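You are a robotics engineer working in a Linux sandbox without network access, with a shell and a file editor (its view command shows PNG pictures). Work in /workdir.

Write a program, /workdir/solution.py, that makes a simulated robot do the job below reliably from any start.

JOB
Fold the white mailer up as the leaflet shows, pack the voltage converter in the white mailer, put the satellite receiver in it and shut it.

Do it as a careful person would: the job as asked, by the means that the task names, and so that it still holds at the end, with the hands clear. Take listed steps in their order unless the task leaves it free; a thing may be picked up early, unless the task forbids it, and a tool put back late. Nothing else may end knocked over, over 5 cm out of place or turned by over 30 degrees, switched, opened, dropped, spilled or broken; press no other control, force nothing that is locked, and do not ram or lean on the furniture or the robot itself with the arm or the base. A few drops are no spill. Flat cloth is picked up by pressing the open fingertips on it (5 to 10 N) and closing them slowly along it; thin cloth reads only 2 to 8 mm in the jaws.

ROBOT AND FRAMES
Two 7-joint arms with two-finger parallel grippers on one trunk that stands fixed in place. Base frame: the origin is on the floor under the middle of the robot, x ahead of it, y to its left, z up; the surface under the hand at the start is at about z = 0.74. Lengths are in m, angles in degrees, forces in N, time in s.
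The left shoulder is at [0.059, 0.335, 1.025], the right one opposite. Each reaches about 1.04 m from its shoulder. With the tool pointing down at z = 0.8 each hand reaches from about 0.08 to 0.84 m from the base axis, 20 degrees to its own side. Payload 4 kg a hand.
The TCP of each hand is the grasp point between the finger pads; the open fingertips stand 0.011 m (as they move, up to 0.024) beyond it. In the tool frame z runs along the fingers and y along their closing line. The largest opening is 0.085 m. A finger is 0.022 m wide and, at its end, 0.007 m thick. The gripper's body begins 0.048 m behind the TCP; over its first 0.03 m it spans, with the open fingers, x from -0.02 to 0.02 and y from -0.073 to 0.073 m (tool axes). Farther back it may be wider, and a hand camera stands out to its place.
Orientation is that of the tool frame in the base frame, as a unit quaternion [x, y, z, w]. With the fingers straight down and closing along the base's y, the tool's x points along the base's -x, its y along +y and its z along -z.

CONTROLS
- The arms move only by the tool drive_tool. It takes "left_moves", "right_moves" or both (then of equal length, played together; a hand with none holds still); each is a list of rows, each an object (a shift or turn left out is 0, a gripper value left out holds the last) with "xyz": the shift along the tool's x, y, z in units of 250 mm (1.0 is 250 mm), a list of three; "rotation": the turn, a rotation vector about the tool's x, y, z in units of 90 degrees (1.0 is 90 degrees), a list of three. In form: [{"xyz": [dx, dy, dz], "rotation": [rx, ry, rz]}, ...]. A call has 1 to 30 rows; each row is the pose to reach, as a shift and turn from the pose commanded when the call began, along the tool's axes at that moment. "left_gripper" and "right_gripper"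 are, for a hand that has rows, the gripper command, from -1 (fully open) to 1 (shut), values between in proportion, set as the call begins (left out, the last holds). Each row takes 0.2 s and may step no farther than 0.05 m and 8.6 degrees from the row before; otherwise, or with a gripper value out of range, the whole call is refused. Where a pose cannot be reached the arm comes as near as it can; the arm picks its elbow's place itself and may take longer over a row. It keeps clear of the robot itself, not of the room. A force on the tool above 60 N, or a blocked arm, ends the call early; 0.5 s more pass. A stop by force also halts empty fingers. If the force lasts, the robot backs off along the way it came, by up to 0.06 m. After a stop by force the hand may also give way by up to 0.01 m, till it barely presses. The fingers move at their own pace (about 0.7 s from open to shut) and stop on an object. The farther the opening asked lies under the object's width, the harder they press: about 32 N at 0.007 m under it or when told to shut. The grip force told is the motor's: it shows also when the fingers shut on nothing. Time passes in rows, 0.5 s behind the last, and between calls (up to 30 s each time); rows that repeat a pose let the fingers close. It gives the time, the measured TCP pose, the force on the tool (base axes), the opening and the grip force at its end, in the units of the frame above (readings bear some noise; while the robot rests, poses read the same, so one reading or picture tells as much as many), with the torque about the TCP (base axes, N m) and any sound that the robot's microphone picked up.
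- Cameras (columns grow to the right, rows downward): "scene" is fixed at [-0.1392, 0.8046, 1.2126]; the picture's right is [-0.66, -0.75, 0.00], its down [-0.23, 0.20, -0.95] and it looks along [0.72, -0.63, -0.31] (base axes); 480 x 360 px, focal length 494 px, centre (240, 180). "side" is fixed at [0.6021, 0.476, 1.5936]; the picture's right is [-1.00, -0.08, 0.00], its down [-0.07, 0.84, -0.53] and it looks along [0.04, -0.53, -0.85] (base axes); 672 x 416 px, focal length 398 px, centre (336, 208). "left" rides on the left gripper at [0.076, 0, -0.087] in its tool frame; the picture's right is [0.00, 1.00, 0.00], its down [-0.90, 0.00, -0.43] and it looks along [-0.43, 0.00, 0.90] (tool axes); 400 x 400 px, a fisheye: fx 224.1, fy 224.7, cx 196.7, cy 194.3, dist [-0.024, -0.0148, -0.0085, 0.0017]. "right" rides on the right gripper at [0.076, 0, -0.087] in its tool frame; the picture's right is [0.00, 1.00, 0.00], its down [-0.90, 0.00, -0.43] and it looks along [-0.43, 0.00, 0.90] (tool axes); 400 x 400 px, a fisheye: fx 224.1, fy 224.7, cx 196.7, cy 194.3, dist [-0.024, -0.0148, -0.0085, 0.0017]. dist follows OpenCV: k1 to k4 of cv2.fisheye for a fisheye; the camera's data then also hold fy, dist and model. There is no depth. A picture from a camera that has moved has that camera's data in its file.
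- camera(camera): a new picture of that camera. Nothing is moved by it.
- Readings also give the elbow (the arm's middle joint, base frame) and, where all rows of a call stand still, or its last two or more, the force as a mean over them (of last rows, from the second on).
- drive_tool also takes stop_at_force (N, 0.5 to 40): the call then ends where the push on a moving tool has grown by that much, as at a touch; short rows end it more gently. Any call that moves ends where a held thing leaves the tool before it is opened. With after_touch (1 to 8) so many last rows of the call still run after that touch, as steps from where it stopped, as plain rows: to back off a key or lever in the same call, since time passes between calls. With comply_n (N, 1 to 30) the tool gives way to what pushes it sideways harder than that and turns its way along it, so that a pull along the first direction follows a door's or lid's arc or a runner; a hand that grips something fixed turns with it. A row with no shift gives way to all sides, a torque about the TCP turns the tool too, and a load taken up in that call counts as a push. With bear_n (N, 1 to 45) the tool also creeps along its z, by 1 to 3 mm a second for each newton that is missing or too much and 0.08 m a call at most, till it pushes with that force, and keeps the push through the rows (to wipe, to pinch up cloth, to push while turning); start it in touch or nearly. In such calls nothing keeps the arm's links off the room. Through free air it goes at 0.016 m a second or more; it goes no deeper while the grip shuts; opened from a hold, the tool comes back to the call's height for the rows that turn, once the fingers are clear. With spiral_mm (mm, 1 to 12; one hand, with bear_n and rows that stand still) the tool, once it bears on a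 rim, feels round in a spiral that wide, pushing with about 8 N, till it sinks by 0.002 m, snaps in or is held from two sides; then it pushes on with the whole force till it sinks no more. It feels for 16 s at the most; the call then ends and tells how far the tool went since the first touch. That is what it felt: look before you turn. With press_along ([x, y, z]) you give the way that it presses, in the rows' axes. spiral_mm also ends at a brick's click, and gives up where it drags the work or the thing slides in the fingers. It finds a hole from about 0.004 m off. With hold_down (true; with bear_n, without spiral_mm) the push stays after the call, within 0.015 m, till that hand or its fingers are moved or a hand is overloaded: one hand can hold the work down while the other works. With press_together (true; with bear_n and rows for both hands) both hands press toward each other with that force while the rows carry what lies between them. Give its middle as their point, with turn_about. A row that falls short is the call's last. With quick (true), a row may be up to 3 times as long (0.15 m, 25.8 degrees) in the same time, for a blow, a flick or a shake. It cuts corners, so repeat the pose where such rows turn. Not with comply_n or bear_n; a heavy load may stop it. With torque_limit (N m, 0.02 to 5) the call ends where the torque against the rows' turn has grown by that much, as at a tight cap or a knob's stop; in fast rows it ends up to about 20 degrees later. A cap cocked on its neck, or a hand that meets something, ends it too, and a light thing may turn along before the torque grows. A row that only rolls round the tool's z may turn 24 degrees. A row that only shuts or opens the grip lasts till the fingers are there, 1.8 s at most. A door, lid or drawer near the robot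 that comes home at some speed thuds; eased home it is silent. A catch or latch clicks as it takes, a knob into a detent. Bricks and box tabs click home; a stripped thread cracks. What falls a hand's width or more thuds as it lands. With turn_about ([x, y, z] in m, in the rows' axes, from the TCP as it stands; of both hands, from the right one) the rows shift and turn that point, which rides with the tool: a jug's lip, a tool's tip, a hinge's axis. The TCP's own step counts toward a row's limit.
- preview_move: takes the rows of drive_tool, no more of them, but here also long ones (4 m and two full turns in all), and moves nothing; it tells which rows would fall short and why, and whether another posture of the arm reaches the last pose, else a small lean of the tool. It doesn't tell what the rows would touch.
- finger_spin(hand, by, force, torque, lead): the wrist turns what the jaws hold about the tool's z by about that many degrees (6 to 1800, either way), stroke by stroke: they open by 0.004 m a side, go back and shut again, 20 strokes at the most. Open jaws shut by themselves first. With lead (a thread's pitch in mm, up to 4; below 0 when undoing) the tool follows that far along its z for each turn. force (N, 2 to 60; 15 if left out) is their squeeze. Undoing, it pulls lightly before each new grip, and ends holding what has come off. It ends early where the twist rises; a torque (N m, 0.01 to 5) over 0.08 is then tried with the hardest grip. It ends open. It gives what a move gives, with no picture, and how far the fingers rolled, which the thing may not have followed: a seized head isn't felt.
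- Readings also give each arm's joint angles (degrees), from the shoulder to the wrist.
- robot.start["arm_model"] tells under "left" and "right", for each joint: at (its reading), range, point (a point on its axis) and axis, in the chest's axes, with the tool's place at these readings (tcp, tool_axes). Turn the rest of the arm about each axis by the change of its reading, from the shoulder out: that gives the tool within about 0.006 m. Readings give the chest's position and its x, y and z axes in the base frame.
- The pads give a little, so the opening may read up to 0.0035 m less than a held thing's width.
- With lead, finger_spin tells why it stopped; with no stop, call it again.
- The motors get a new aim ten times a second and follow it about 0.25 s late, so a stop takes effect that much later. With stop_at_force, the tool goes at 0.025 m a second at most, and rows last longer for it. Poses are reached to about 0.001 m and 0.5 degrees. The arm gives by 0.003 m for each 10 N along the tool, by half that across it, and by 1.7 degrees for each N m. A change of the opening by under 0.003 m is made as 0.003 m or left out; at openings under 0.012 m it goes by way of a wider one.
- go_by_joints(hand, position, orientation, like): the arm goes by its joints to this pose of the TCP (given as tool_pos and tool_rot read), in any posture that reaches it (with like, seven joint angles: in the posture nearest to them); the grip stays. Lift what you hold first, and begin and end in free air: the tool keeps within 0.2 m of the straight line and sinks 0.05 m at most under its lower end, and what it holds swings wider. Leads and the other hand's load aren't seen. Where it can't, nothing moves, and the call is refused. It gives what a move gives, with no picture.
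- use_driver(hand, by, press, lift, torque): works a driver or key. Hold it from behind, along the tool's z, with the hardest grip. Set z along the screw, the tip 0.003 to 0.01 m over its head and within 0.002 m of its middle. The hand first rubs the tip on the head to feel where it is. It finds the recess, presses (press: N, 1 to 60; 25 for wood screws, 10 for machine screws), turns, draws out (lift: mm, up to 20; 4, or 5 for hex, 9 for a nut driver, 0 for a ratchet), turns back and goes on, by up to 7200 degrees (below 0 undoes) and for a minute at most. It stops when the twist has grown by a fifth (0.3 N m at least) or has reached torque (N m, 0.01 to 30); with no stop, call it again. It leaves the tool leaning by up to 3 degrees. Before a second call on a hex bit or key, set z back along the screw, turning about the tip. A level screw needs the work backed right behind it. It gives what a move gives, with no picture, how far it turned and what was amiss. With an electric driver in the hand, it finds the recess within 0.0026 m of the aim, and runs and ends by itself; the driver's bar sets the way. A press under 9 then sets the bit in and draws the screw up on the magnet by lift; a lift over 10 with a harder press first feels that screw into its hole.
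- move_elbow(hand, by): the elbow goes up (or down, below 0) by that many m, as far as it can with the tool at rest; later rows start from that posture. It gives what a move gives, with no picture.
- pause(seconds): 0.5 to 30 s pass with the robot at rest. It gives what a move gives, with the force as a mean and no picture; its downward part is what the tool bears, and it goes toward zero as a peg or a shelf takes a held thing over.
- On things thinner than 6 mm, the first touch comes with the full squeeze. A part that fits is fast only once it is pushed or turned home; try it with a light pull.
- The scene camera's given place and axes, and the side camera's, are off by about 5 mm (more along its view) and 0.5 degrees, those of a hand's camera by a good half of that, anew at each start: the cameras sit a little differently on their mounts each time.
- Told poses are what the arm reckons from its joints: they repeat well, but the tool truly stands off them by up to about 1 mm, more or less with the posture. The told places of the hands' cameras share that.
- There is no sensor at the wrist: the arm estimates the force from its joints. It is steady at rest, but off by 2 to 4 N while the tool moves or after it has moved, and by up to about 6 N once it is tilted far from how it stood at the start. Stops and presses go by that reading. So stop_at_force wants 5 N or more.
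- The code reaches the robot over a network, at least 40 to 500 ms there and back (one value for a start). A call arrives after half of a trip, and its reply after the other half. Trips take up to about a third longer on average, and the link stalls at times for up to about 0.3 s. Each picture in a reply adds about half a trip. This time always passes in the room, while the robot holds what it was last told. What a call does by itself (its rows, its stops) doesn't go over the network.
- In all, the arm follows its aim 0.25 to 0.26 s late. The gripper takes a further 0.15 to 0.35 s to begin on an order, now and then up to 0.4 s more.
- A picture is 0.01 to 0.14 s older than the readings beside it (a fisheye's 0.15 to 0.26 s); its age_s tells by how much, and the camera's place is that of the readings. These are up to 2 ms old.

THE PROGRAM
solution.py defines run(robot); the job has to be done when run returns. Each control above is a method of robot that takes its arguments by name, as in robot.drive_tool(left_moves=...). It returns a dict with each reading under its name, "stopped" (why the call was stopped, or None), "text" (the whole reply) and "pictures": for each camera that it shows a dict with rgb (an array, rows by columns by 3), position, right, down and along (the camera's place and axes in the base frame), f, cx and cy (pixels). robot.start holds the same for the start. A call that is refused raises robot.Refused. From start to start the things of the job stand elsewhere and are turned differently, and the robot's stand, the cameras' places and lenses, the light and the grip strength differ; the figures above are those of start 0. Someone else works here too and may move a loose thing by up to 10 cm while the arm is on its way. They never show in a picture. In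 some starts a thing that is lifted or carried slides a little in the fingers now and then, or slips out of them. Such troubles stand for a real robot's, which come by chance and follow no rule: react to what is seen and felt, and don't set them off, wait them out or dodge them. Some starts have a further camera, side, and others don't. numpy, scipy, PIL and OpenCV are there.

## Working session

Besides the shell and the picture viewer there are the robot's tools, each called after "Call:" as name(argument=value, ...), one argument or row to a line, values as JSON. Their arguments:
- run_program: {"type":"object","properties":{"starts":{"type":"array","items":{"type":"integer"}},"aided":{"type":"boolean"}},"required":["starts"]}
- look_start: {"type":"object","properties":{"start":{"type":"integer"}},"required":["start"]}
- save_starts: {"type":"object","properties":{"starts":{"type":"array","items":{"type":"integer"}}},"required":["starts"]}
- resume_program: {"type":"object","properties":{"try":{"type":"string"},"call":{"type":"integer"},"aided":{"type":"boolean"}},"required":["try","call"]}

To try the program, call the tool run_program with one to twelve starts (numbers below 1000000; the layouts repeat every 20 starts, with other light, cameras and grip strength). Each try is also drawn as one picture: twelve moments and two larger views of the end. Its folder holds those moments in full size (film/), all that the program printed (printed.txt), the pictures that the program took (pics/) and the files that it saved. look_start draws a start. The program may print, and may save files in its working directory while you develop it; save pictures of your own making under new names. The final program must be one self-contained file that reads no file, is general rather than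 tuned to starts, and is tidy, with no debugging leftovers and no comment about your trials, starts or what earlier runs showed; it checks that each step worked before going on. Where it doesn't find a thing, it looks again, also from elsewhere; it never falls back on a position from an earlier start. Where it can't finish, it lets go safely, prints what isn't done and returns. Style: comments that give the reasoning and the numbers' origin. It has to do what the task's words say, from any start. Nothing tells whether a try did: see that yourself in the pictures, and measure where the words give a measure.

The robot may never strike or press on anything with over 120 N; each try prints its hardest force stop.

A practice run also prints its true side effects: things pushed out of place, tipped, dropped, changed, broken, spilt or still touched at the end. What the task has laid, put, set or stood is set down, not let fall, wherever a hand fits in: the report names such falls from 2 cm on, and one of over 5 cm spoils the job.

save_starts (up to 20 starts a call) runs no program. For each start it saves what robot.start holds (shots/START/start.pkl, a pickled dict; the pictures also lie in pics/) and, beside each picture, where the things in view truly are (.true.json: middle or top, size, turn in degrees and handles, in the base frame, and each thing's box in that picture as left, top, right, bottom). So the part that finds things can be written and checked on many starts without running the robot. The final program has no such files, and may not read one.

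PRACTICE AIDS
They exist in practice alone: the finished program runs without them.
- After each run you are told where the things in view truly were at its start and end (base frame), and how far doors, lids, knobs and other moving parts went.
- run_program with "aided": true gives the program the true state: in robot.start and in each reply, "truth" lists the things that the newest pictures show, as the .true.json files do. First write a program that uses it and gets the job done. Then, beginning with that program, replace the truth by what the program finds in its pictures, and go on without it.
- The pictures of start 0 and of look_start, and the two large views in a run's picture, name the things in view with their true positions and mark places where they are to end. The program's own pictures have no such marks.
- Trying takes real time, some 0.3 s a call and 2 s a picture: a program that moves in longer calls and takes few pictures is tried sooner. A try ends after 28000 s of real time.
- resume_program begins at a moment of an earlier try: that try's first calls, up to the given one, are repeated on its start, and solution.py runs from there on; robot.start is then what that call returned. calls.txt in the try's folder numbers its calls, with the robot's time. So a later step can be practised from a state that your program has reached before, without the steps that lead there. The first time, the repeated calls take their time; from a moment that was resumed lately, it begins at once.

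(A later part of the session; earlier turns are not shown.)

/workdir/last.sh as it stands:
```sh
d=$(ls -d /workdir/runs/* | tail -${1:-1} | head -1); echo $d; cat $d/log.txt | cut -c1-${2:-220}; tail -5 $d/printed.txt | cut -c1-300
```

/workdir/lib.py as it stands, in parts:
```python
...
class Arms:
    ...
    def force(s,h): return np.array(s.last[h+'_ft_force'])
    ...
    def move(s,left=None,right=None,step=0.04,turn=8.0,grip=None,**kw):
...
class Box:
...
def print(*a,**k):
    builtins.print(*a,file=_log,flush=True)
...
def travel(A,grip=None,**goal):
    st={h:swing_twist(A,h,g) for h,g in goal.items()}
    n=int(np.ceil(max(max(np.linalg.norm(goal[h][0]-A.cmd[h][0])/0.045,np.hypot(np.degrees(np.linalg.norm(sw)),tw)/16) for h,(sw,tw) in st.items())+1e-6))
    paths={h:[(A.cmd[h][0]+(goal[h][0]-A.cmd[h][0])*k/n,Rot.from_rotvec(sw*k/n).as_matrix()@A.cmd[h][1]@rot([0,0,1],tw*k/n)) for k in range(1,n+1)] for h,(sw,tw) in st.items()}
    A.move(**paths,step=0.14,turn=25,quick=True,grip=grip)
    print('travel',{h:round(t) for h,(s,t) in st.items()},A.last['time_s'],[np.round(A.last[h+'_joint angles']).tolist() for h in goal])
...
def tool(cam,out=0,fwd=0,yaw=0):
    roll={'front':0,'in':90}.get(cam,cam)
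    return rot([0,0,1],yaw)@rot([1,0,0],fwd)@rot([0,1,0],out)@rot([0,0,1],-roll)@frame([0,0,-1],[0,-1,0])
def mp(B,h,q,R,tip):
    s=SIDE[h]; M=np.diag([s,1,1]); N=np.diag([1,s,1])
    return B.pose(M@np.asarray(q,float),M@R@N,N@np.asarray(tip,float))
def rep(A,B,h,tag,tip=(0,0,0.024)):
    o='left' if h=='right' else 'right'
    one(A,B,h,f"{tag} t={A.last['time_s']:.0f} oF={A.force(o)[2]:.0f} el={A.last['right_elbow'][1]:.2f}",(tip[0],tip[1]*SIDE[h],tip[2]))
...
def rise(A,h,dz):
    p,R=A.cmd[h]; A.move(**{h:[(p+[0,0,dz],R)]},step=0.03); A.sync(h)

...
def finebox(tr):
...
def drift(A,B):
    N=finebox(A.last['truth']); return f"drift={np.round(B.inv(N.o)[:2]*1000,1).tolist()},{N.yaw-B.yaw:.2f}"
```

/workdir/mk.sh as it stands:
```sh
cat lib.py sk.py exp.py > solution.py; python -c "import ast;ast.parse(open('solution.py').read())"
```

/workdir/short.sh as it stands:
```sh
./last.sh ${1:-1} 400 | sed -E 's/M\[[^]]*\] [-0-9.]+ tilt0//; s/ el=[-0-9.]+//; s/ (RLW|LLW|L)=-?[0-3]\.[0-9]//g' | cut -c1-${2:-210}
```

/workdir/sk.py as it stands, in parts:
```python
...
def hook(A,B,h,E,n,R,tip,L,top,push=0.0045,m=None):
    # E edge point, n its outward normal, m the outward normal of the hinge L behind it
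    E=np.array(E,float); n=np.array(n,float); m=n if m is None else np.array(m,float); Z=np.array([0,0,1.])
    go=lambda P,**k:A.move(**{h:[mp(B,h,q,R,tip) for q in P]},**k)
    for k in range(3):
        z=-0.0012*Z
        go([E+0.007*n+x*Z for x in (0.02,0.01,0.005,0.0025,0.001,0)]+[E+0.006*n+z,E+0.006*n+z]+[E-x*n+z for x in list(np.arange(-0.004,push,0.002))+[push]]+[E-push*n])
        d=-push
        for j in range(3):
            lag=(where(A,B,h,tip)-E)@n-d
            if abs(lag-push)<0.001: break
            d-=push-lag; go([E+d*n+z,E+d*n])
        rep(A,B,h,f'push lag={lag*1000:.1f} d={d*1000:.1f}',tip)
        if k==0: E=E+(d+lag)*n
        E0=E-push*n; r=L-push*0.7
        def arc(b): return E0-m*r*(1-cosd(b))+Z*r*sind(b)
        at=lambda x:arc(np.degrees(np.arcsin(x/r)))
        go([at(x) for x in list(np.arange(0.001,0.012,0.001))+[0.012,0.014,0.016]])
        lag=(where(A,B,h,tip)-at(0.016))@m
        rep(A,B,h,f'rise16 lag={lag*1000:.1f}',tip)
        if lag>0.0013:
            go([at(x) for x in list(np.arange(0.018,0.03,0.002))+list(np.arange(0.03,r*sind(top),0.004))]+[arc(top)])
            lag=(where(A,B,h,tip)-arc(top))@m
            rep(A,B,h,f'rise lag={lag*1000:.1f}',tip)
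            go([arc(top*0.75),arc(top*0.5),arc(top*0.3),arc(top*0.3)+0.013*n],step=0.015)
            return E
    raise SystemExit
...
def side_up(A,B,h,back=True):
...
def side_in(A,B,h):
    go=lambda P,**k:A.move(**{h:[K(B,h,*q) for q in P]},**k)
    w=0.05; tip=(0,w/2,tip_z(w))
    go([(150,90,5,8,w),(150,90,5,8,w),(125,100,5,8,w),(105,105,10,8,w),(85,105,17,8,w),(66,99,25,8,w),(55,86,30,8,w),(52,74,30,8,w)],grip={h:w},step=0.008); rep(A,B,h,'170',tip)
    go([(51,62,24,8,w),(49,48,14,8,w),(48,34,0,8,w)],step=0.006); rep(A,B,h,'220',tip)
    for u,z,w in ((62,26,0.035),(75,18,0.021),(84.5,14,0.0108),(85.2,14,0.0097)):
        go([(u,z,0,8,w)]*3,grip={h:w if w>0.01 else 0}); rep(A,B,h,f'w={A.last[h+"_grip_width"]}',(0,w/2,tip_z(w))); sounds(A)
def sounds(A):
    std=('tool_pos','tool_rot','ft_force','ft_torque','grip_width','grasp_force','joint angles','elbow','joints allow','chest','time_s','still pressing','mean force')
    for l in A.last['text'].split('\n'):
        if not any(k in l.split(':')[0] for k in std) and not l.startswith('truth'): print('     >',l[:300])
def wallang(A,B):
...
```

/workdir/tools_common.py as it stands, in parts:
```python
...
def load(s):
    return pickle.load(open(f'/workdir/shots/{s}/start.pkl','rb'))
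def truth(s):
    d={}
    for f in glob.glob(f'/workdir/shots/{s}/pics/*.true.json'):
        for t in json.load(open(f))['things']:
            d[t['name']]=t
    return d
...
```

View /workdir/start0/pics/000_side.png

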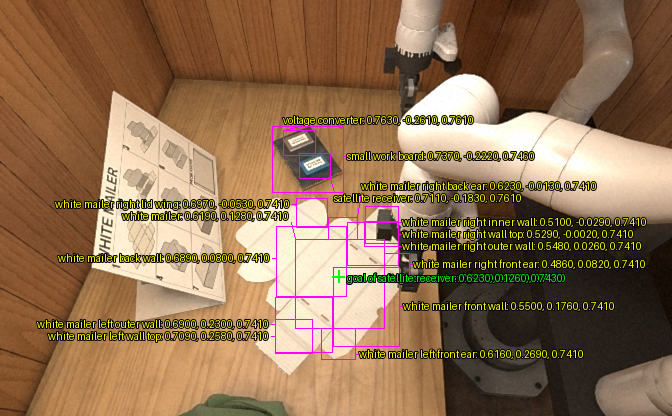

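View /workdir/runs/053_start4/film.png

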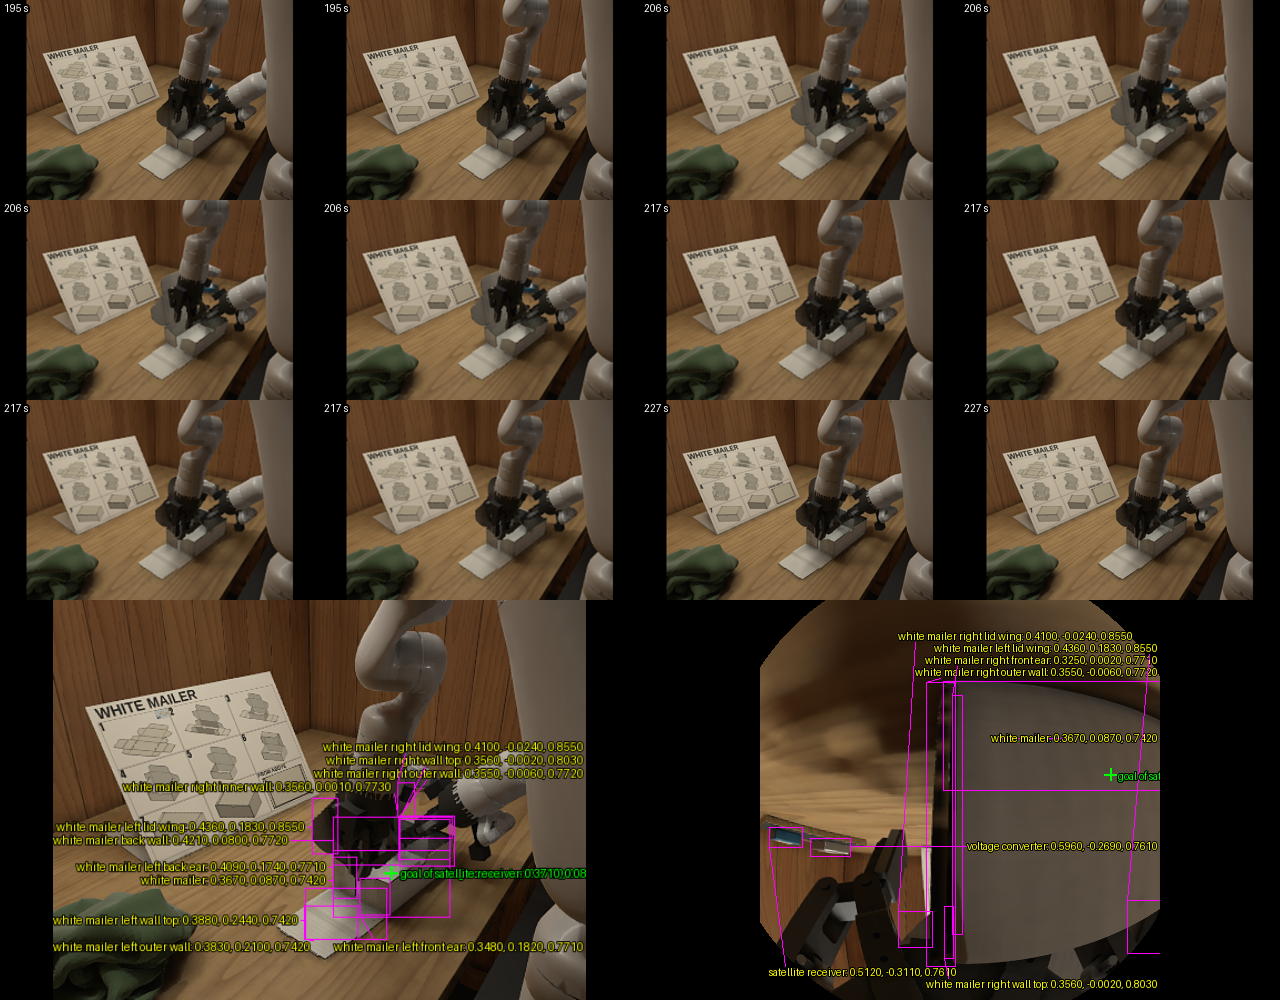

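```bash
cd /workdir && cat plan.py model.py | head -220; cat tools_common.py; cat ikm.py
```

```text
# offline geometry: panel model, clearances, drawing, IK
import numpy as np, cv2, pickle
from scipy.spatial.transform import Rotation as Rot
import model
from model import rotm, box, corners, EDGES, tip_z
def hand_boxes(w):
    b=model.hand_boxes(w)
    b['wrist']=box([0,0,-0.225],[0.04,0.04,0.08])
    b['cam']=box([0.083,0,-0.100],[0.014,0.015,0.015],rotm([0,1,0],-25.5))
    b['mount']=box([-0.045,0,-0.115],[0.015,0.02,0.02])
    b['vision']=box([0.05,0,-0.16],[0.022,0.047,0.014])
    return b
H=0.0015
def mirror(poly): return [(-a,b) for a,b in poly]
P={}  # name: parent,pivot,axis,poly
P['floor']=(None,None,None,[(-.093,-.054),(.093,-.054),(.093,.054),(-.093,.054)])
P['F']=('floor',(0,-.054),(-1,0,0),[(-.09,-.054),(.09,-.054),(.09,-.1145),(-.09,-.1145)])
P['B']=('floor',(0,.054),(1,0,0),[(-.09,.054),(.09,.054),(.09,.115),(-.09,.115)])
P['L']=('B',(0,.115),(1,0,0),[(-.082,.115),(.082,.115),(.082,.2195),(-.082,.2195)])
P['T']=('L',(0,.2195),(1,0,0),[(-.077,.2195),(.077,.2195),(.077,.255),(.071,.268),(.058,.274),(-.058,.274),(-.071,.268),(-.077,.255)])
for s,n in ((1,'r'),(-1,'l')):
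    m=(lambda p:p) if s>0 else mirror; ax=(0,-s,0)
    P[n+'O']=('floor',(s*.0934,0),ax,m([(.0934,-.054),(.1543,-.054),(.1543,.054),(.0934,.054)]))
    P[n+'T']=(n+'O',(s*.1543,0),ax,m([(.1543,-.052),(.161,-.052),(.161,.052),(.1543,.052)]))
    P[n+'I']=(n+'T',(s*.161,0),ax,m([(.161,-.051),(.219,-.048),(.219,.048),(.161,.051)]))
    for t,e in ((-1,'F'),(1,'B')):
        P[n+e]=(e,(s*.09,0),ax,m([(.09,t*.057),(.139,t*.057),(.139,t*.097),(.115,t*.112),(.09,t*.112)]))
    P[n+'W']=('L',(s*.082,0),ax,m([(.082,.117),(.095,.120),(.11,.130),(.123,.144),(.134,.160),(.134,.194),(.082,.212)]))
def samples(poly,d=0.004):
    poly=np.array(poly); pts=[]
    for a,b in zip(poly,np.roll(poly,-1,0)):
        n=max(1,int(np.linalg.norm(b-a)/0.002)); pts+=[a+(b-a)*k/n for k in range(n)]
    lo,hi=poly.min(0),poly.max(0); c=(poly*1e5).astype(np.int32)
    pts+=[(x,y) for x in np.arange(lo[0],hi[0],d) for y in np.arange(lo[1],hi[1],d) if cv2.pointPolygonTest(c,(x*1e5,y*1e5),False)>0]
    pts=np.array(pts); return np.c_[pts,np.full(len(pts),H)]
S={n:samples(p[3]) for n,p in P.items()}
def tf(n,ang):
    par,piv,ax,_=P[n]
    if par is None: return np.eye(3),np.zeros(3)
    R0,t0=tf(par,ang); R=rotm(ax,ang.get(n,0)); c=np.array([*piv,H])
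    return R0@R,R0@(c-R@c)+t0
def panel_pts(ang):
    out={}
    for n in P:
        R,t=tf(n,ang); out[n]=S[n]@R.T+t
    return out
def sdf(b,pts):
    c,h,R=b; q=np.abs((pts-c)@R)-h
_hp={}
def hand_pts(w):
    k=round(w,4)
    if k not in _hp:
        out={}
        for n,(c,h,R) in hand_boxes(w).items():
            g=[np.linspace(-x,x,max(2,int(2*x/0.006)+1)) for x in h]
            G=np.stack(np.meshgrid(*g),-1).reshape(-1,3); G=G[(np.abs(np.abs(G)-h)<1e-9).any(1)]
            if n in('wrist','base2'):
                r=np.hypot(G[:,0],G[:,1]); G[:,:2]*=np.minimum(1,h[0]/np.maximum(r,1e-9))[:,None]
            out[n]=G@R.T+c
        _hp[k]=out
    return _hp[k]
def hsdf(n,b,q):
    if n in('wrist','base2'):
        c,h,R=b; d=np.c_[np.hypot(q[:,0],q[:,1])-h[0],np.abs(q[:,2]-c[2])-h[2]]
        return np.linalg.norm(np.maximum(d,0),axis=1)+np.minimum(d.max(1),0)
    return sdf(b,q)
def clear_panels(pose,w,ang,lim=0.012):
    p,R=pose; out=[]; B=hand_boxes(w)
    for pn,pts in panel_pts(ang).items():
        q=(pts-p)@R
        ds={n:hsdf(n,b,q).min()-H for n,b in B.items()}
        pads=min((d,n) for n,d in ds.items() if n.startswith('pad')); rest=min((d,n) for n,d in ds.items() if not n.startswith('pad'))
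        for d,n in (pads,rest):
            if d<lim: out.append(f'{pn}:{n}={d*1000:.1f}')
    z=min(((v@R.T+p)[:,2].min(),n) for n,v in hand_pts(w).items() if not n.startswith(('pad','back')))
    if z[0]<lim: out.append(f'table:{z[1]}={z[0]*1000:.1f}')
    return ' '.join(out)
def clear_hands(a,wa,b,wb):
    best=(9,'','')
    Bb=hand_boxes(wb)
    for n,pts in hand_pts(wa).items():
        q=(pts@a[1].T+a[0]-b[0])@b[1]
        for m,bx in Bb.items():
            d=hsdf(m,bx,q).min()
            if d<best[0]: best=(d,n,m)
    return f'{best[0]*1000:.0f}({best[1]},{best[2]})'
def draw(hands,ang,views=((0,0),(90,0),(0,90)),S_=1100,size=(520,440),centre=(0,0.02,0.12)):
    ims=[]
    for az,el in views:
        V=rotm([1,0,0],el)@rotm([0,0,1],-az); im=np.full((size[1],size[0],3),255,np.uint8)
        def px(X):
            Y=(np.asarray(X)-centre)@V.T; return np.c_[size[0]/2+Y[:,0]*S_,size[1]/2-Y[:,2]*S_].round().astype(np.int32)
        for n in P:
            R,t=tf(n,ang); X=np.c_[np.array(P[n][3]),np.full(len(P[n][3]),H)]@R.T+t
            cv2.polylines(im,[px(X)],True,(0,0,0),1,cv2.LINE_AA)
        for ((p,R),w),col in zip(hands,((200,0,0),(0,0,220))):
            for b in hand_boxes(w).values():
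                uv=px(corners(b)@R.T+p)
                for i,j in EDGES: cv2.line(im,tuple(uv[i]),tuple(uv[j]),col,1,cv2.LINE_AA)
        ims.append(im)
    return np.hstack(ims)
def unit(v):
    v=np.asarray(v,float); return v/np.linalg.norm(v)
def frame(z,x):
    z=unit(z); x=np.asarray(x,float); x=unit(x-z*(x@z)); return np.stack([x,np.cross(z,x),z],1)
rot=rotm
def pose(q,R,tip): return np.asarray(q,float)-R@np.asarray(tip,float),R
# ---- arm
class Arm:
    def __init__(s,start,h):
        m=start['arm_model'][h]; s.at=np.array(m['at']); s.rng=np.array(m['range']); s.pt=np.array(m['point'])+start['chest position']
        s.ax=np.array([unit(a) for a in m['axis']]); s.tcp=np.array(m['tcp'])+start['chest position']; s.R=Rot.from_matrix(np.array(m['tool_axes']).T).as_matrix()
    def fk(s,q):
        R=np.eye(3); t=np.zeros(3); pts=[]; axs=[]
        for i in range(7):
            pts.append(R@s.pt[i]+t); axs.append(R@s.ax[i])
            Q=Rot.from_rotvec(s.ax[i]*np.radians(q[i]-s.at[i])).as_matrix()
            t=R@(s.pt[i]-Q@s.pt[i])+t; R=R@Q
        return R@s.tcp+t,R@s.R,np.array(pts),np.array(axs)
    def ik(s,p,R,q,it=30):
        q=np.array(q,float); mid=s.rng.mean(1); half=(s.rng[:,1]-s.rng[:,0])/2
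        for k in range(it):
            p0,R0,pts,axs=s.fk(q)
            e=np.r_[p-p0,0.3*Rot.from_matrix(R@R0.T).as_rotvec()]
            J=np.r_[np.cross(axs,p0-pts).T,0.3*axs.T]
            Ji=J.T@np.linalg.inv(J@J.T+1e-5*np.eye(6))
            g=-0.06*((q-mid)/half)**7
            dq=Ji@e+(np.eye(7)-Ji@J)@g*(k<it-4)
            q=np.clip(q+np.degrees(dq)*min(1,0.3/max(np.abs(dq).max(),1e-9)),s.rng[:,0]+1,s.rng[:,1]-1)
        p0,R0,pts,_=s.fk(q)
        return q,np.linalg.norm(p-p0)+0.3*Rot.from_matrix(R@R0.T).magnitude(),pts
import numpy as np
from scipy.spatial.transform import Rotation as Rot
def rotm(axis,deg): return Rot.from_rotvec(np.asarray(axis,float)/np.linalg.norm(axis)*np.radians(deg)).as_matrix()
def box(c,h,R=np.eye(3)): return (np.array(c,float),np.array(h,float),R)
def link(a,b,hx,ht):
    # a,b (y,z) end points
    a=np.array(a); b=np.array(b); d=b-a; L=np.linalg.norm(d); d=d/L
    R=np.array([[1,0,0],[0,d[1],d[0]],[0,-d[0],d[1]]])
    m=(a+b)/2
    return box([0,m[0],m[1]],[hx,ht,L/2+ht*0.7],R)
def r2(v,a):
    c,s=np.cos(a),np.sin(a); return np.array([c*v[0]-s*v[1],s*v[0]+c*v[1]])
def grip_angle(w):
    # spring link (0.037,0.044) turns inward
    L=np.hypot(0.037,0.044); a0=np.arctan2(0.044,0.037)
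    return np.arccos((0.037-(0.0853-w)/2)/L)-a0
def tip_z(w):
    return 0.011+r2([0.037,0.044],grip_angle(w))[1]-0.044
def hand_boxes(w):
    Z=0.1384; a=grip_angle(w); out={}
    for s,nm in ((1,'+'),(-1,'-')):
        f=lambda p:(s*p[0],p[1]-Z)
        p0=np.array([0.0132,0.0609]); p1=p0+r2([0.037,0.044],a)
        d0=np.array([0.0306,0.0549]); d1=d0+r2([0.0315,-0.0041],a)
        c1=p1+np.array([0.018,-0.0065])
        t=tip_z(w)
        out['pad'+nm]=box([0,s*(w/2+0.0038),t-0.01875],[0.011,0.0038,0.01875])
        out['back'+nm]=link(f(p1+[0.001,0.004]),f(p1+[0.0,0.028]),0.0075,0.0055)
        out['fol'+nm]=link(f(p1),f(c1),0.0135,0.006)
        out['spring'+nm]=link(f(p0),f(p1),0.0195,0.006)
        out['coup'+nm]=link(f(c1),f(d1),0.0115,0.0065)
        out['drv'+nm]=link(f(d0),f(d1),0.009,0.006)
    out['base']=box([0,0,-0.085],[0.03,0.042,0.022])
    out['base2']=box([0,0,-0.125],[0.0375,0.0375,0.022])
    out['wrist']=box([0,0,-0.215],[0.042,0.042,0.07])
    out['cam']=box([0.083,0,-0.102],[0.017,0.017,0.018],rotm([0,1,0],-25.5))
    out['bracket']=box([0.055,0,-0.122],[0.028,0.01,0.005],rotm([0,1,0],-25.5))
    out['mount']=box([-0.047,0,-0.125],[0.012,0.02,0.02])
    out['vision']=box([0.055,0,-0.165],[0.022,0.047,0.014])
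    return out
def corners(b):
    c,h,R=b
    return np.array([c+R@(h*np.array([i,j,k])) for i in (-1,1) for j in (-1,1) for k in (-1,1)])
EDGES=[(i,j) for i in range(8) for j in range(i+1,8) if bin(i^j).count('1')==1]
import pickle, json, glob, numpy as np, cv2
def load(s):
    return pickle.load(open(f'/workdir/shots/{s}/start.pkl','rb'))
def truth(s):
    d={}
    for f in glob.glob(f'/workdir/shots/{s}/pics/*.true.json'):
        for t in json.load(open(f))['things']:
            d[t['name']]=t
    return d
def save(name,rgb):
    cv2.imwrite('/workdir/v/'+name, cv2.cvtColor(rgb,cv2.COLOR_RGB2BGR))
def project(p,P):
    d=P-np.asarray(p['position'])
    x=d@np.asarray(p['right']); y=d@np.asarray(p['down']); z=d@np.asarray(p['along'])
    if p.get('model')=='fisheye':
        r=np.hypot(x,y); th=np.arctan2(r,z); k=p['dist']
        td=th*(1+k[0]*th**2+k[1]*th**4+k[2]*th**6+k[3]*th**8)
        s=td/np.maximum(r,1e-9)
        return np.stack([p['cx']+p['f']*x*s,p['cy']+p['fy']*y*s],-1)
    return np.stack([p['cx']+p['f']*x/z,p['cy']+p['f']*y/z],-1)
def ray(p,u,v):
    if p.get('model')=='fisheye':
        x=(u-p['cx'])/p['f']; y=(v-p['cy'])/p['fy']; td=np.hypot(x,y); th=td; k=p['dist']
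        for _ in range(20):
            th=td/(1+k[0]*th**2+k[1]*th**4+k[2]*th**6+k[3]*th**8)
        s=np.sin(th)/max(td,1e-9); d=np.array([x*s,y*s,np.cos(th)])
    else:
        d=np.array([(u-p['cx'])/p['f'],(v-p['cy'])/p['f'],1])
    return d[0]*np.asarray(p['right'])+d[1]*np.asarray(p['down'])+d[2]*np.asarray(p['along'])
def onplane(p,u,v,z=0.74):
    d=ray(p,u,v); o=np.asarray(p['position']); return o+d*(z-o[2])/d[2]
def loadpic(path):
    p=json.load(open(path+'.json')); p['rgb']=cv2.cvtColor(cv2.imread(path+'.png'),cv2.COLOR_BGR2RGB); return p
import numpy as np, builtins
src=open('lib.py').read().replace("_log=open('log.txt','w')","_log=None")
exec(src); print=builtins.print
class Sim:
    def __init__(s,h,q,gain=0.0,pw=3,W=None):
        s.h=h; s.a=Arm(MODEL,h); s.q=np.array(q,float); s.gain=gain; s.pw=pw; s.W=np.ones(7) if W is None else np.array(W,float)
    def step(s,p,R):
        a=s.a; mid=a.rng.mean(1); half=(a.rng[:,1]-a.rng[:,0])/2
        for k in range(3):
            p0,R0,pts,axs=a.fk(s.q)
            e=np.r_[p-p0,0.3*Rot.from_matrix(R@R0.T).as_rotvec()]
            J=np.r_[np.cross(axs,p0-pts).T,0.3*axs.T]
            Ji=(s.W[:,None]*J.T)@np.linalg.inv(J@(s.W[:,None]*J.T)+1e-6*np.eye(6))
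            g=-s.gain*((s.q-mid)/half)**s.pw*(k==0)
            s.q=s.q+np.degrees(Ji@e+(np.eye(7)-Ji@J)@g)
    def go(s,pose):
        p0,R0,_,_=s.a.fk(s.q)
        class A: cmd={s.h:(p0,R0)}
        sw,tw=swing_twist(A,s.h,pose)
        n=int(np.ceil(max(np.linalg.norm(pose[0]-p0)/0.02,np.hypot(np.degrees(np.linalg.norm(sw)),tw)/5)+1e-6))
        for k in range(1,n+1): s.step(p0+(pose[0]-p0)*k/n,Rot.from_rotvec(sw*k/n).as_matrix()@R0@rot([0,0,1],tw*k/n))
        return s.q
    def elbow(s): return s.a.fk(s.q)[2][3]
if __name__=='__main__':
    P=(([0.06,0.03,0.0],tool('front',35)),([0.13,0.07,0.02],tool('front',45)),([0.05,0.03,0.02],tool('front',45,18)),([0.13,-0.07,0.02],tool('front',15)),([0.18,0,0.0],tool('front',3)),([0.09,0,0.06],tool('front',30)),([0.09,0,0.0],tool('front',0)))
    D={('right',0.37):[[-35,23,-58,93,20,75,154],[-8,49,-49,119,22,9,134],[-19,54,-56,119,26,11,140],[-3,46,-39,135,23,-27,146],[13,26,-34,128,10,20,128],[16,31,-25,117,19,34,127],[-10,34,-51,121,4,19,144],[30,38,-24,104,21,43,115]],
       ('left',0.37):[[-17,13,-8,91,2,76,158],[-37,49,-53,126,7,18,170],[-57,65,-67,115,21,36,170],[-46,54,-55,139,43,-8,153],[-39,29,-62,139,29,24,135],[-26,32,-48,128,38,34,131],[-50,43,-72,127,23,30,148],[-3,33,-41,122,36,38,116]],
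       ('right',0.5):[[-24,13,-18,91,4,76,155],[-8,56,-45,95,6,27,157],[-18,60,-53,94,11,30,161],[-15,57,-51,112,33,-2,146],[2,37,-38,108,17,33,135],[7,43,-30,95,24,47,134],[-11,46,-50,98,11,35,148],[22,48,-26,82,22,55,127]],
       ('left',0.5):[[-45,18,-47,90,13,78,146],[-34,60,-59,100,23,36,158],[-47,75,-74,89,30,52,163],[-47,73,-74,115,62,22,138],[-39,51,-72,117,49,47,123],[-30,53,-63,104,53,58,127],[-42,61,-78,103,41,50,137],[-15,53,-60,99,53,61,116]]}
    for (h,x),Q in D.items():
        B=Box(x,0.08,-90); B.o[2]+=0.06
        for i,(q,R) in enumerate(P):
            S=Sim(h,Q[i]); r=S.go(mp(B,h,q,R,(0,0,0.024)))
            print(h,x,np.round(r-Q[i+1]).astype(int).tolist(),np.round(Sim(h,Q[i+1]).elbow(),3))
```

```bash
cd /workdir && cat > t9.py <<'E'
from tools_common import *
for s in range(20):
    t=truth(s); st=load(s)
    m=t['white mailer']
    o=[f"{s:2d} M {m['centre'][:2]} {m['yaw']:6.1f}", 'side' if 'side' in st['pictures'] else '    ']
    for n in t:
        if not n.startswith('white mailer') and not n.startswith('goal'):
            o.append(f"{n.split()[-1][:5]} {t[n].get('centre',t[n].get('top'))[:2]} {t[n].get('yaw')}")
    print(*o)
print(truth(4).keys())
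import pprint
t=truth(4)
for n in t:
    if 'wing' in n or 'lid' in n or 'flap' in n or 'goal' in n or 'conv' in n: print(t[n])
E
python t9.py
```

```text
 0 M [0.619, 0.128] -125.0 side conve [0.763, -0.261] 34.0 recei [0.711, -0.183] 34.0 board [0.737, -0.222] 34.0
 1 M [0.512, 0.056]  -76.0 side conve [0.772, -0.283] 105.0 recei [0.682, -0.307] 105.0
 2 M [0.372, 0.013] -109.0 side conve [0.496, -0.371] -45.0 recei [0.562, -0.304] -45.0
 3 M [0.4, 0.043]  -96.0 side conve [0.489, -0.274] 149.0 recei [0.441, -0.355] 149.0
 4 M [0.368, 0.089]  -97.0 side conve [0.596, -0.269] 116.0 recei [0.512, -0.311] 116.0 board [0.554, -0.29] 116.0
 5 M [0.464, 0.137]  -36.0 side conve [0.644, -0.366] -16.0 recei [0.67, -0.276] -16.0
 6 M [0.382, 0.066]  -80.0 side conve [0.53, -0.381] -14.0 recei [0.554, -0.289] -14.0 board [0.542, -0.335] -14.0
 7 M [0.466, 0.104]  -74.0 side conve [0.559, -0.351] -30.0 recei [0.605, -0.269] -30.0 board [0.582, -0.31] -30.0
 8 M [0.499, 0.051] -114.0 side conve [0.661, -0.251] 74.0 recei [0.57, -0.225] 74.0 board [0.615, -0.238] 74.0
 9 M [0.614, 0.058]  -94.0 side conve [0.677, -0.231] -120.0 recei [0.758, -0.277] -120.0 board [0.718, -0.254] -120.0
10 M [0.423, 0.143]  -97.0 side conve [0.467, -0.343] 28.0 recei [0.423, -0.26] 28.0 board [0.445, -0.301] 28.0
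11 M [0.379, 0.042]  -94.0 side conve [0.43, -0.269] -129.0 recei [0.503, -0.328] -129.0 board [0.467, -0.298] -129.0
12 M [0.423, 0.003]  -70.0 side conve [0.638, -0.275] 116.0 recei [0.553, -0.316] 116.0 board [0.596, -0.296] 116.0
13 M [0.373, 0.066]  -85.0 side conve [0.327, -0.341] -43.0 recei [0.392, -0.272] -43.0 board [0.359, -0.306] -43.0
14 M [0.352, 0.044] -126.0 side conve [0.43, -0.382] 1.0 recei [0.427, -0.288] 1.0 board [0.428, -0.335] 1.0
15 M [0.376, 0.112]  -67.0 side conve [0.342, -0.322] -79.0 recei [0.434, -0.304] -79.0 board [0.388, -0.313] -79.0
16 M [0.529, 0.061] -129.0 side conve [0.687, -0.228] -106.0 recei [0.777, -0.254] -106.0
17 M [0.505, 0.076] -126.0 side conve [0.537, -0.27] 108.0 recei [0.448, -0.3] 108.0 board [0.492, -0.285] 108.0
18 M [0.419, 0.081] -125.0 side conve [0.373, -0.324] 40.0 recei [0.312, -0.253] 40.0
19 M [0.469, -0.017] -119.0 side conve [0.63, -0.291] -149.0 recei [0.678, -0.371] -149.0 board [0.654, -0.331] -149.0
dict_keys(['white mailer', 'voltage converter', 'white mailer inside', 'satellite receiver', 'small work board', 'white mailer back wall', 'white mailer lid', 'white mailer left back ear', 'white mailer right back ear', 'white mailer left lid wing', 'white mailer right lid wing', 'white mailer left outer wall', 'white mailer right outer wall', 'white mailer tuck flap', 'white mailer front wall', 'white mailer left wall top'])
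{'name': 'voltage converter', 'centre': [0.596, -0.269, 0.761], 'size': [0.074, 0.052, 0.018], 'yaw': 116.0, 'tilt': 0, 'foot_top_z': [0.752, 0.77], 'box': [30, 195, 61, 228]}
{'name': 'white mailer lid', 'centre': [0.534, 0.068, 0.741], 'moves': 'turns', 'axis': [-0.12, -0.99, 0.0], 'pivot': [0.482, 0.075, 0.741], 'now': -0.0, 'shut_open': [90.0, 0.0], 'box': [143, 151, 234, 210]}
{'name': 'white mailer left lid wing', 'centre': [0.547, 0.172, 0.741], 'handles': [[0.561, 0.192, 0.741]], 'moves': 'turns', 'axis': [0.99, -0.12, 0.0], 'pivot': [0.543, 0.15, 0.741], 'now': 0.0, 'shut_open': [90.0, 0.0], 'box': [225, 161, 255, 208]}
{'name': 'white mailer right lid wing', 'centre': [0.522, -0.035, 0.741], 'handles': [[0.53, -0.058, 0.741]], 'moves': 'turns', 'axis': [-0.99, 0.12, 0.0], 'pivot': [0.523, -0.013, 0.741], 'now': 0.0, 'shut_open': [90.0, 0.0], 'box': [117, 151, 143, 198]}
{'name': 'white mailer tuck flap', 'centre': [0.613, 0.059, 0.741], 'handles': [[0.632, 0.056, 0.741]], 'moves': 'turns', 'axis': [-0.12, -0.99, 0.0], 'pivot': [0.586, 0.062, 0.741], 'now': -0.0, 'shut_open': [90.0, 0.0], 'box': [145, 202, 222, 232]}
```

```bash
cd /workdir && cat >> sk.py <<'E'
def side_click(A,B,h):
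    tip=(0,0,0.024)
    T=lambda v,z,f,u=90.3,o=0:mp(B,h,[u/1000,v/1000,z/1000],tool('front',o,f),tip)
    go=lambda P,**k:A.move(**{h:[T(*q) for q in P]},**k)
    go([(0,20,8)]*3+[(10,24,20),(25,30,35),(35,32,45),(37,24,45)],grip={h:0.016},step=0.01); rep(A,B,h,f'lean w={A.last[h+"_grip_width"]} {wallang(A,B)}',tip); sounds(A)
    go([(37,24,45)]*4,grip={h:0}); rep(A,B,h,f'w={A.last[h+"_grip_width"]}',tip); sounds(A)
    for z in (16,12,9,6,4,2,0):
        go([(37,z,45)],step=0.003); rep(A,B,h,f'z{z} w={A.last[h+"_grip_width"]} {wallang(A,B)}',tip); sounds(A)
        if A.force(h)[2]>44: break
    go([(37,z,45)]*10); rep(A,B,h,f'wait',tip); sounds(A)
    go([(37,22,45)],step=0.005); rep(A,B,h,f'z22',tip); sounds(A)
    go([(37,26,45)]*3,grip={h:0.03}); rep(A,B,h,'open',tip); sounds(A)
def slide(A,B,N,h,q,R,tip):
    n=int(np.ceil(max(np.linalg.norm(N.o-B.o)/0.015,abs(N.yaw-B.yaw)/4)))
    P=[mp(Box(*(B.o+(N.o-B.o)*k/n)[:2],B.yaw+(N.yaw-B.yaw)*k/n),h,q,R,tip) for k in range(1,n+1)]
    A.move(**{h:P})
E
sed -i 's/if lag>0.0013:/if lag>0.0025:/' sk.py
cat > exp.py <<'E'
def run(robot):
    A=Arms(robot); B=Box(0.3692,0.0882,-97.38)
    h='right'; tip=(0,0,0.024)
    rise(A,'left',0.07); rep(A,B,h,f'left off {wallang(A,B)}',tip)
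    rise(A,'left',0.04)
    B=finebox(A.last['truth']); print(B.o,B.yaw)
    T=lambda v,z,f,u=90.3,o=0:mp(B,h,[u/1000,v/1000,z/1000],tool('front',o,f),tip)
    go=lambda P,**k:A.move(**{h:[T(*q) for q in P]},**k)
    travel(A,left=mp(B,'left',[0.226,0,0.14],tool('front',1),tip),grip={'left':0})
    go([(35,36,45),(25,36,35),(10,34,20),(0,30,10)],grip={h:0.025},step=0.012); rep(A,B,h,f'up {wallang(A,B)}',tip)
    go([(0,30,10)]*4,grip={h:0}); rep(A,B,h,f'pinch w={A.last[h+"_grip_width"]} {wallang(A,B)}',tip)
    N=Box(0.46,0.07,-90)
    slide(A,B,N,h,[0.0903,0,0.030],tool('front',0,10),tip); B=N; rep(A,B,h,f'slid {drift(A,B)}',tip)
    go([(0,27,10)],step=0.003); rep(A,B,h,f'press {drift(A,B)}',tip)
    B=finebox(A.last['truth'])
    side_up(A,B,'left'); print(drift(A,B))
    side_in(A,B,'left'); print(drift(A,B),wallang(A,B))
    side_click(A,B,'left'); print(drift(A,B))
E
./mk.sh
```

```text
(no output)
```

Call:
resume_program(
  try="053_start4",
  call=106,
  aided=true,
)

```text
start 4: the program ran to its end; ended at 295 s after 35 calls; force stops 0; side effects: pm box right side is still touched; pm box right inner is still touched; picture: runs/054_start4/film.png
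truly, at the start (base frame, m): white mailer middle [0.368, 0.089, 0.741], turned -97.0 degrees; voltage converter middle [0.596, -0.269, 0.761], turned 116.0 degrees; white mailer inside top [0.372, 0.088, 0.743], turned -97.0 degrees; satellite receiver middle [0.512, -0.311, 0.761], turned 116.0 degrees; small work board middle [0.554, -0.29, 0.746], turned 116.0 degrees; white mailer back wall middle [0.452, 0.078, 0.741], turned to -0.0 degrees (shut 90.0, open 0.0); white mailer lid middle [0.534, 0.068, 0.741], turned to -0.0 degrees (shut 90.0, open 0.0); white mailer left back ear middle [0.464, 0.192, 0.741], turned to 0.0 degrees (shut 90.0, open 0.0); white mailer right back ear middle [0.437, -0.034, 0.741], turned to 0.0 degrees (shut 90.0, open 0.0); white mailer left lid wing middle [0.547, 0.172, 0.741], turned to 0.0 degrees (shut 90.0, open 0.0); white mailer right lid wing middle [0.522, -0.035, 0.741], turned to 0.0 degrees (shut 90.0, open 0.0); white mailer left outer wall middle [0.383, 0.212, 0.741], turned to -0.0 degrees (shut 90.0, open 0.0); white mailer right outer wall middle [0.353, -0.034, 0.741], turned to -0.0 degrees (shut 90.0, open 0.0); white mailer tuck flap middle [0.613, 0.059, 0.741], turned to -0.0 degrees (shut 90.0, open 0.0); white mailer front wall middle [0.285, 0.099, 0.741], turned to 0.0 degrees (shut 90.0, open 0.0); white mailer left wall top middle [0.387, 0.246, 0.741], turned to 0.0 degrees (shut 90.0, open 0.0)
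truly, at the end (base frame, m): white mailer middle [0.46, 0.07, 0.742], turned -90.0 degrees; voltage converter middle [0.596, -0.269, 0.761], turned 116.0 degrees; white mailer inside top [0.464, 0.07, 0.743], turned -90.0 degrees; satellite receiver middle [0.512, -0.311, 0.761], turned 116.0 degrees; white mailer right wall top middle [0.46, -0.02, 0.803], turned to 87.1 degrees (shut 90.0, open 0.0); white mailer left back ear middle [0.49, 0.161, 0.77], turned to 86.2 degrees (shut 90.0, open 0.0); white mailer right inner wall middle [0.46, -0.017, 0.773], turned to 93.3 degrees (shut 90.0, open 0.0); white mailer right outer wall middle [0.46, -0.023, 0.772], turned to 89.6 degrees (shut 90.0, open 0.0); white mailer right front ear middle [0.43, -0.02, 0.77], turned to 89.5 degrees (shut 90.0, open 0.0); white mailer right back ear middle [0.49, -0.02, 0.77], turned to 89.5 degrees (shut 90.0, open 0.0); white mailer left front ear middle [0.43, 0.161, 0.77], turned to 86.6 degrees (shut 90.0, open 0.0); white mailer left outer wall middle [0.46, 0.194, 0.743], turned to 2.1 degrees (shut 90.0, open 0.0); white mailer left wall top middle [0.46, 0.228, 0.745], turned to 11.8 degrees (shut 90.0, open 0.0); white mailer left lid wing middle [0.514, 0.174, 0.855], turned to -0.6 degrees (shut 90.0, open 0.0); white mailer right lid wing middle [0.514, -0.034, 0.855], turned to -1.4 degrees (shut 90.0, open 0.0); white mailer back wall middle [0.514, 0.07, 0.772], turned to 90.4 degrees (shut 90.0, open 0.0)
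truly, parts that move: white mailer back wall turns from 90 (shut) to 0 (open) degrees: -0 at the start, -0 to 91.3 on the way, 90.4 at the end; white mailer lid turns from 90 (shut) to 0 (open) degrees: -0 at the start, -1 to -0 on the way, -1 at the end; white mailer left back ear turns from 90 (shut) to 0 (open) degrees: 0 at the start, 0 to 90.7 on the way, 86.2 at the end; white mailer right back ear turns from 90 (shut) to 0 (open) degrees: 0 at the start, 0 to 89.7 on the way, 89.5 at the end; white mailer left lid wing turns from 90 (shut) to 0 (open) degrees: 0 at the start, -0.6 to 0 on the way, -0.6 at the end; white mailer right lid wing turns from 90 (shut) to 0 (open) degrees: 0 at the start, -1.4 to 0 on the way, -1.4 at the end; white mailer left outer wall turns from 90 (shut) to 0 (open) degrees: -0 at the start, -0 to 3.8 on the way, 2.1 at the end; white mailer right outer wall turns from 90 (shut) to 0 (open) degrees: -0 at the start, -0 to 90.2 on the way, 89.6 at the end
```

```bash
cd /workdir && ./short.sh 1 250
```

```text
/workdir/runs/054_start4
[1] left off {'b~': np.float64(90.1), 'b': 89.7} t=228 oF=1 tip=[91.4, 36.9, 25.8] F=[0.4, -3.3, -0.1]  RBE=89.5 RIW=92.1 ROW=89.5 RWT=87.3 RFE=89.5 BW=89.7 LBE=84.7 LFE=84.8
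[0.3673 0.0869 0.74  ] -97.50729339468243
travel {'left': 90} 230.9 [[-48.0, 36.0, -74.0, 117.0, 40.0, 59.0, 142.0]]
[4] up {'b~': np.float64(89.1), 'f': 88.0, 'b': 89.7} t=233 oF=2 tip=[89.6, 0.2, 30.3] F=[-0.3, -3.0, 1.0]  RWT=87.3 RIW=92.1 ROW=89.5 RFE=89.5 RBE=89.5 FW=88.0 BW=89.7
[5] pinch w=0.0096 {'b~': np.float64(89.1), 'f': 88.0, 'b': 89.7} t=235 oF=2 tip=[89.7, 0.3, 30.0] F=[-0.2, -3.1, 1.0]  RWT=87.2 RIW=93.3 ROW=89.6 RFE=89.5 RBE=89.5 FW=88.0 BW=89.7
[6] slid drift=[-0.3, 1.0],-0.60 t=237 oF=2 tip=[90.0, 0.7, 30.2] F=[0.1, -3.4, 0.3]  RWT=87.2 RIW=93.3 ROW=89.6 RFE=89.5 RBE=89.5 FW=88.1 BW=89.7 LFE=84.8 LBE=84.7
[7] press drift=[-0.5, 1.0],-0.06 t=238 oF=2 tip=[89.6, 1.2, 30.1] F=[-0.6, -1.8, 5.4]  RWT=87.2 RIW=93.3 ROW=89.6 RFE=89.5 RBE=89.5 FW=88.1 BW=89.7 LFE=84.8 LBE=84.7
travel {'left': -7} 239.4 [[-33.0, 48.0, -56.0, 112.0, 53.0, 50.0, 128.0]]
[11] push lag=5.0 d=-8.5 t=245 oF=5 tip=[-215.5, 0.7, -0.1] F=[-8.2, -1.2, 5.8]  RWT=87.2 RIW=93.3 ROW=90.0 RFE=89.5 RBE=89.5 FW=88.1 BW=89.7 LBE=84.7
[12] rise16 lag=4.1 t=249 oF=8 tip=[-212.5, -0.2, 14.9] F=[-5.3, 1.0, 0.4]  RWT=87.2 RIW=93.3 ROW=90.2 RFE=89.7 RBE=89.7 LIW=5.4 LWT=5.6 FW=88.1 LOW=1.4 BW=89.7 LBE=84.7
[13] rise lag=3.2 t=252 oF=5 tip=[-198.6, 0.6, 45.5] F=[-4.9, 1.3, 2.5]  RWT=87.2 RIW=93.3 ROW=90.2 RFE=89.8 RBE=89.7 LIW=15.2 LWT=21.8 FW=88.1 LOW=3.8 BW=89.7
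[15] 70 t=258 oF=3 tip=[-132.2, 0.6, 102.4] F=[1.4, -0.4, 0.1]  RWT=87.2 RIW=93.3 ROW=89.6 RFE=89.5 RBE=89.5 FW=88.1 BW=89.7 LFE=84.8 LBE=84.7 LWT=11.8 LIW=1.3
[16] 150 t=261 oF=5 tip=[-52.9, 0.7, 84.1] F=[-0.2, -1.2, 1.0]  RWT=87.2 RIW=93.3 ROW=89.6 RFE=89.5 RBE=89.5 LFE=84.8 LBE=84.7 FW=88.1 BW=89.7 LOW=1.9
[17] back t=264 oF=4 tip=[-150.1, 0.4, 87.7] F=[1.2, -1.3, 1.0]  RWT=87.2 RIW=93.3 ROW=89.6 RFE=89.5 RBE=89.5 LIW=1.3 FW=88.1 LWT=11.8 LFE=84.8 LBE=84.7 BW=89.7
drift=[-0.6, -1.0],0.06
[18] 170 t=269 oF=5 tip=[-52.4, 0.2, 73.1] F=[0.3, 0.2, 2.0]  RWT=87.2 RIW=93.3 ROW=89.6 RFE=89.5 RBE=89.5 LBE=84.7 LFE=84.8 LOW=1.9 LWT=11.8 FW=88.1
[19] 220 t=271 oF=4 tip=[-48.6, 0.5, 33.0] F=[-0.8, -0.9, 1.9]  RWT=87.2 RIW=93.3 ROW=89.6 RFE=89.5 RBE=89.5 LFE=85.1 LBE=84.8 LOW=1.9 FW=88.1 BW=89.7 LWT=11.8
[20] w=0.0348 t=273 oF=5 tip=[-62.4, 0.2, 24.9] F=[2.2, -0.3, 1.9]  RWT=87.2 RIW=93.3 ROW=89.6 RFE=89.5 LFE=85.1 LBE=84.8 RBE=89.5 LOW=1.9 LWT=11.8 FW=88.1 BW=89.7
[21] w=0.0208 t=274 oF=5 tip=[-75.3, 0.1, 17.7] F=[1.4, -0.1, 0.1]  RWT=87.2 RIW=93.3 ROW=89.6 LFE=85.1 RFE=89.5 LBE=84.8 RBE=89.5 LOW=1.9 LWT=11.8 FW=88.1 BW=89.7
[22] w=0.0108 t=276 oF=4 tip=[-84.6, 0.3, 13.3] F=[1.2, -1.0, 0.1]  RWT=87.2 RIW=93.3 ROW=89.6 LFE=85.6 LBE=85.6 RFE=89.5 RBE=89.5 LOW=1.9 LWT=11.8 LIW=1.3 FW=88.1
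[23] w=0.0029 t=277 oF=4 tip=[-85.2, 0.3, 13.4] F=[1.4, -1.2, 0.3]  RWT=87.2 RIW=93.3 ROW=89.6 LFE=90.0 LBE=90.0 RFE=89.5 RBE=89.5 LOW=1.9 LWT=11.8 LIW=1.3 FW=88.1
drift=[-0.6, -1.0],0.07 {'b~': np.float64(89.5), 'f': 88.1}
[24] lean w=0.0161 {'b~': np.float64(89.4), 'b': 89.7, 'f': 88.1} t=281 oF=4 tip=[-90.4, 37.2, 23.4] F=[-2.1, -0.7, 2.2]  RWT=87.2 LBE=86.2 RIW=93.3 ROW=89.6 RFE=89.5 RBE=89.5 LFE=86.6 LOW=2.0 LWT=11.8 BW=89.7 FW=88.1
[25] w=0.0029 t=283 oF=5 tip=[-90.6, 37.1, 23.5] F=[-1.7, -0.5, 2.0]  RWT=87.2 LBE=90.3 RIW=93.3 ROW=89.6 RFE=89.5 RBE=89.5 LFE=86.6 LOW=2.0 LWT=11.8 BW=89.7 FW=88.1
[26] z16 w=0.0032 {'b~': np.float64(89.9), 'b': 90.5, 'f': 88.1} t=284 oF=2 tip=[-90.5, 37.2, 23.3] F=[-3.5, -6.5, 18.7]  RWT=87.2 LBE=90.5 RIW=93.3 ROW=89.6 RFE=89.5 RBE=89.5 LFE=86.6 LOW=2.0 LWT=11.8 BW=90.5 FW=88.1
[27] z12 w=0.0032 {'b~': np.float64(90.4), 'b': 91.0, 'f': 88.1} t=285 oF=3 tip=[-90.3, 37.0, 22.9] F=[-4.3, -8.7, 26.3]  RWT=87.2 LBE=90.6 RIW=93.3 ROW=89.6 RFE=89.5 RBE=89.5 LFE=86.5 LOW=2.0 LWT=11.8 BW=91.0 FW=88.1
[28] z9 w=0.0029 {'b~': np.float64(90.9), 'b': 91.3} t=286 oF=4 tip=[-90.3, 37.4, 21.9] F=[-4.9, -8.6, 28.6]  RWT=87.2 LBE=90.5 RIW=93.3 ROW=89.6 RFE=89.5 RBE=89.5 LFE=86.5 LOW=2.0 LWT=11.8 BW=91.3 LIW=1.3
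[29] z6 w=0.0029 {'b~': np.float64(90.9), 'b': 91.3} t=287 oF=3 tip=[-90.3, 38.0, 20.7] F=[-5.5, -6.4, 34.5]  RWT=87.2 LBE=90.6 RIW=93.3 ROW=89.6 RFE=89.5 RBE=89.5 LFE=86.6 LOW=2.0 LWT=11.8 BW=91.3 LIW=1.3
[30] z4 w=0.0032 {'b~': np.float64(90.9), 'b': 91.3, 'f': 89.6} t=287 oF=2 tip=[-90.2, 38.2, 20.0] F=[-4.4, -6.0, 37.0]  LBE=90.6 RWT=87.2 RIW=93.3 ROW=89.6 RFE=89.5 RBE=89.5 LFE=86.6 LOW=2.0 LWT=11.8 BW=91.3 FW=89.6
[31] z2 w=0.0029 {'b~': np.float64(90.9), 'b': 91.3, 'f': 90.6} t=288 oF=2 tip=[-90.4, 39.0, 19.1] F=[-5.0, -5.5, 38.9]  LBE=90.6 RWT=87.2 RIW=93.3 ROW=89.6 RFE=89.5 RBE=89.5 LFE=86.6 LOW=2.0 LWT=11.8 BW=91.3 FW=90.6
[32] z0 w=0.0029 {'b~': np.float64(90.6), 'b': 91.3, 'f': 91.3} t=289 oF=2 tip=[-90.1, 39.7, 18.5] F=[-5.2, -5.3, 41.2]  LBE=90.7 RWT=87.2 RIW=93.3 ROW=89.6 RFE=89.5 RBE=89.5 LOW=2.0 LFE=86.8 LWT=11.8 BW=91.3 FW=91.3
[33] wait t=292 oF=4 tip=[-90.1, 39.7, 18.4] F=[-5.2, -5.3, 41.5]  LBE=90.5 RWT=87.2 RIW=93.3 ROW=89.6 RFE=89.5 RBE=89.5 LOW=2.0 LFE=86.8 LWT=11.8 BW=91.3 FW=91.3
[34] z22 t=294 oF=4 tip=[-90.4, 37.1, 20.6] F=[0.7, 1.0, 0.1] M[0.459, 0.07, 0.743] -90.0 tilt1 LBE=89.6 RWT=87.2 RIW=93.3 ROW=90.1 RFE=89.6 RBE=89.6 LOW=2.0 LFE=86.6 LWT=11.8 BW=90.4
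[35] open t=295 oF=6 tip=[-90.7, 37.4, 25.1] F=[-0.2, -0.1, 0.4]  RWT=87.1 LBE=86.2 RIW=93.3 ROW=89.6 RFE=89.5 RBE=89.5 LFE=86.6 LOW=2.1 LWT=11.8 BW=90.4 FW=91.2
drift=[0.4, -1.0],0.06
```

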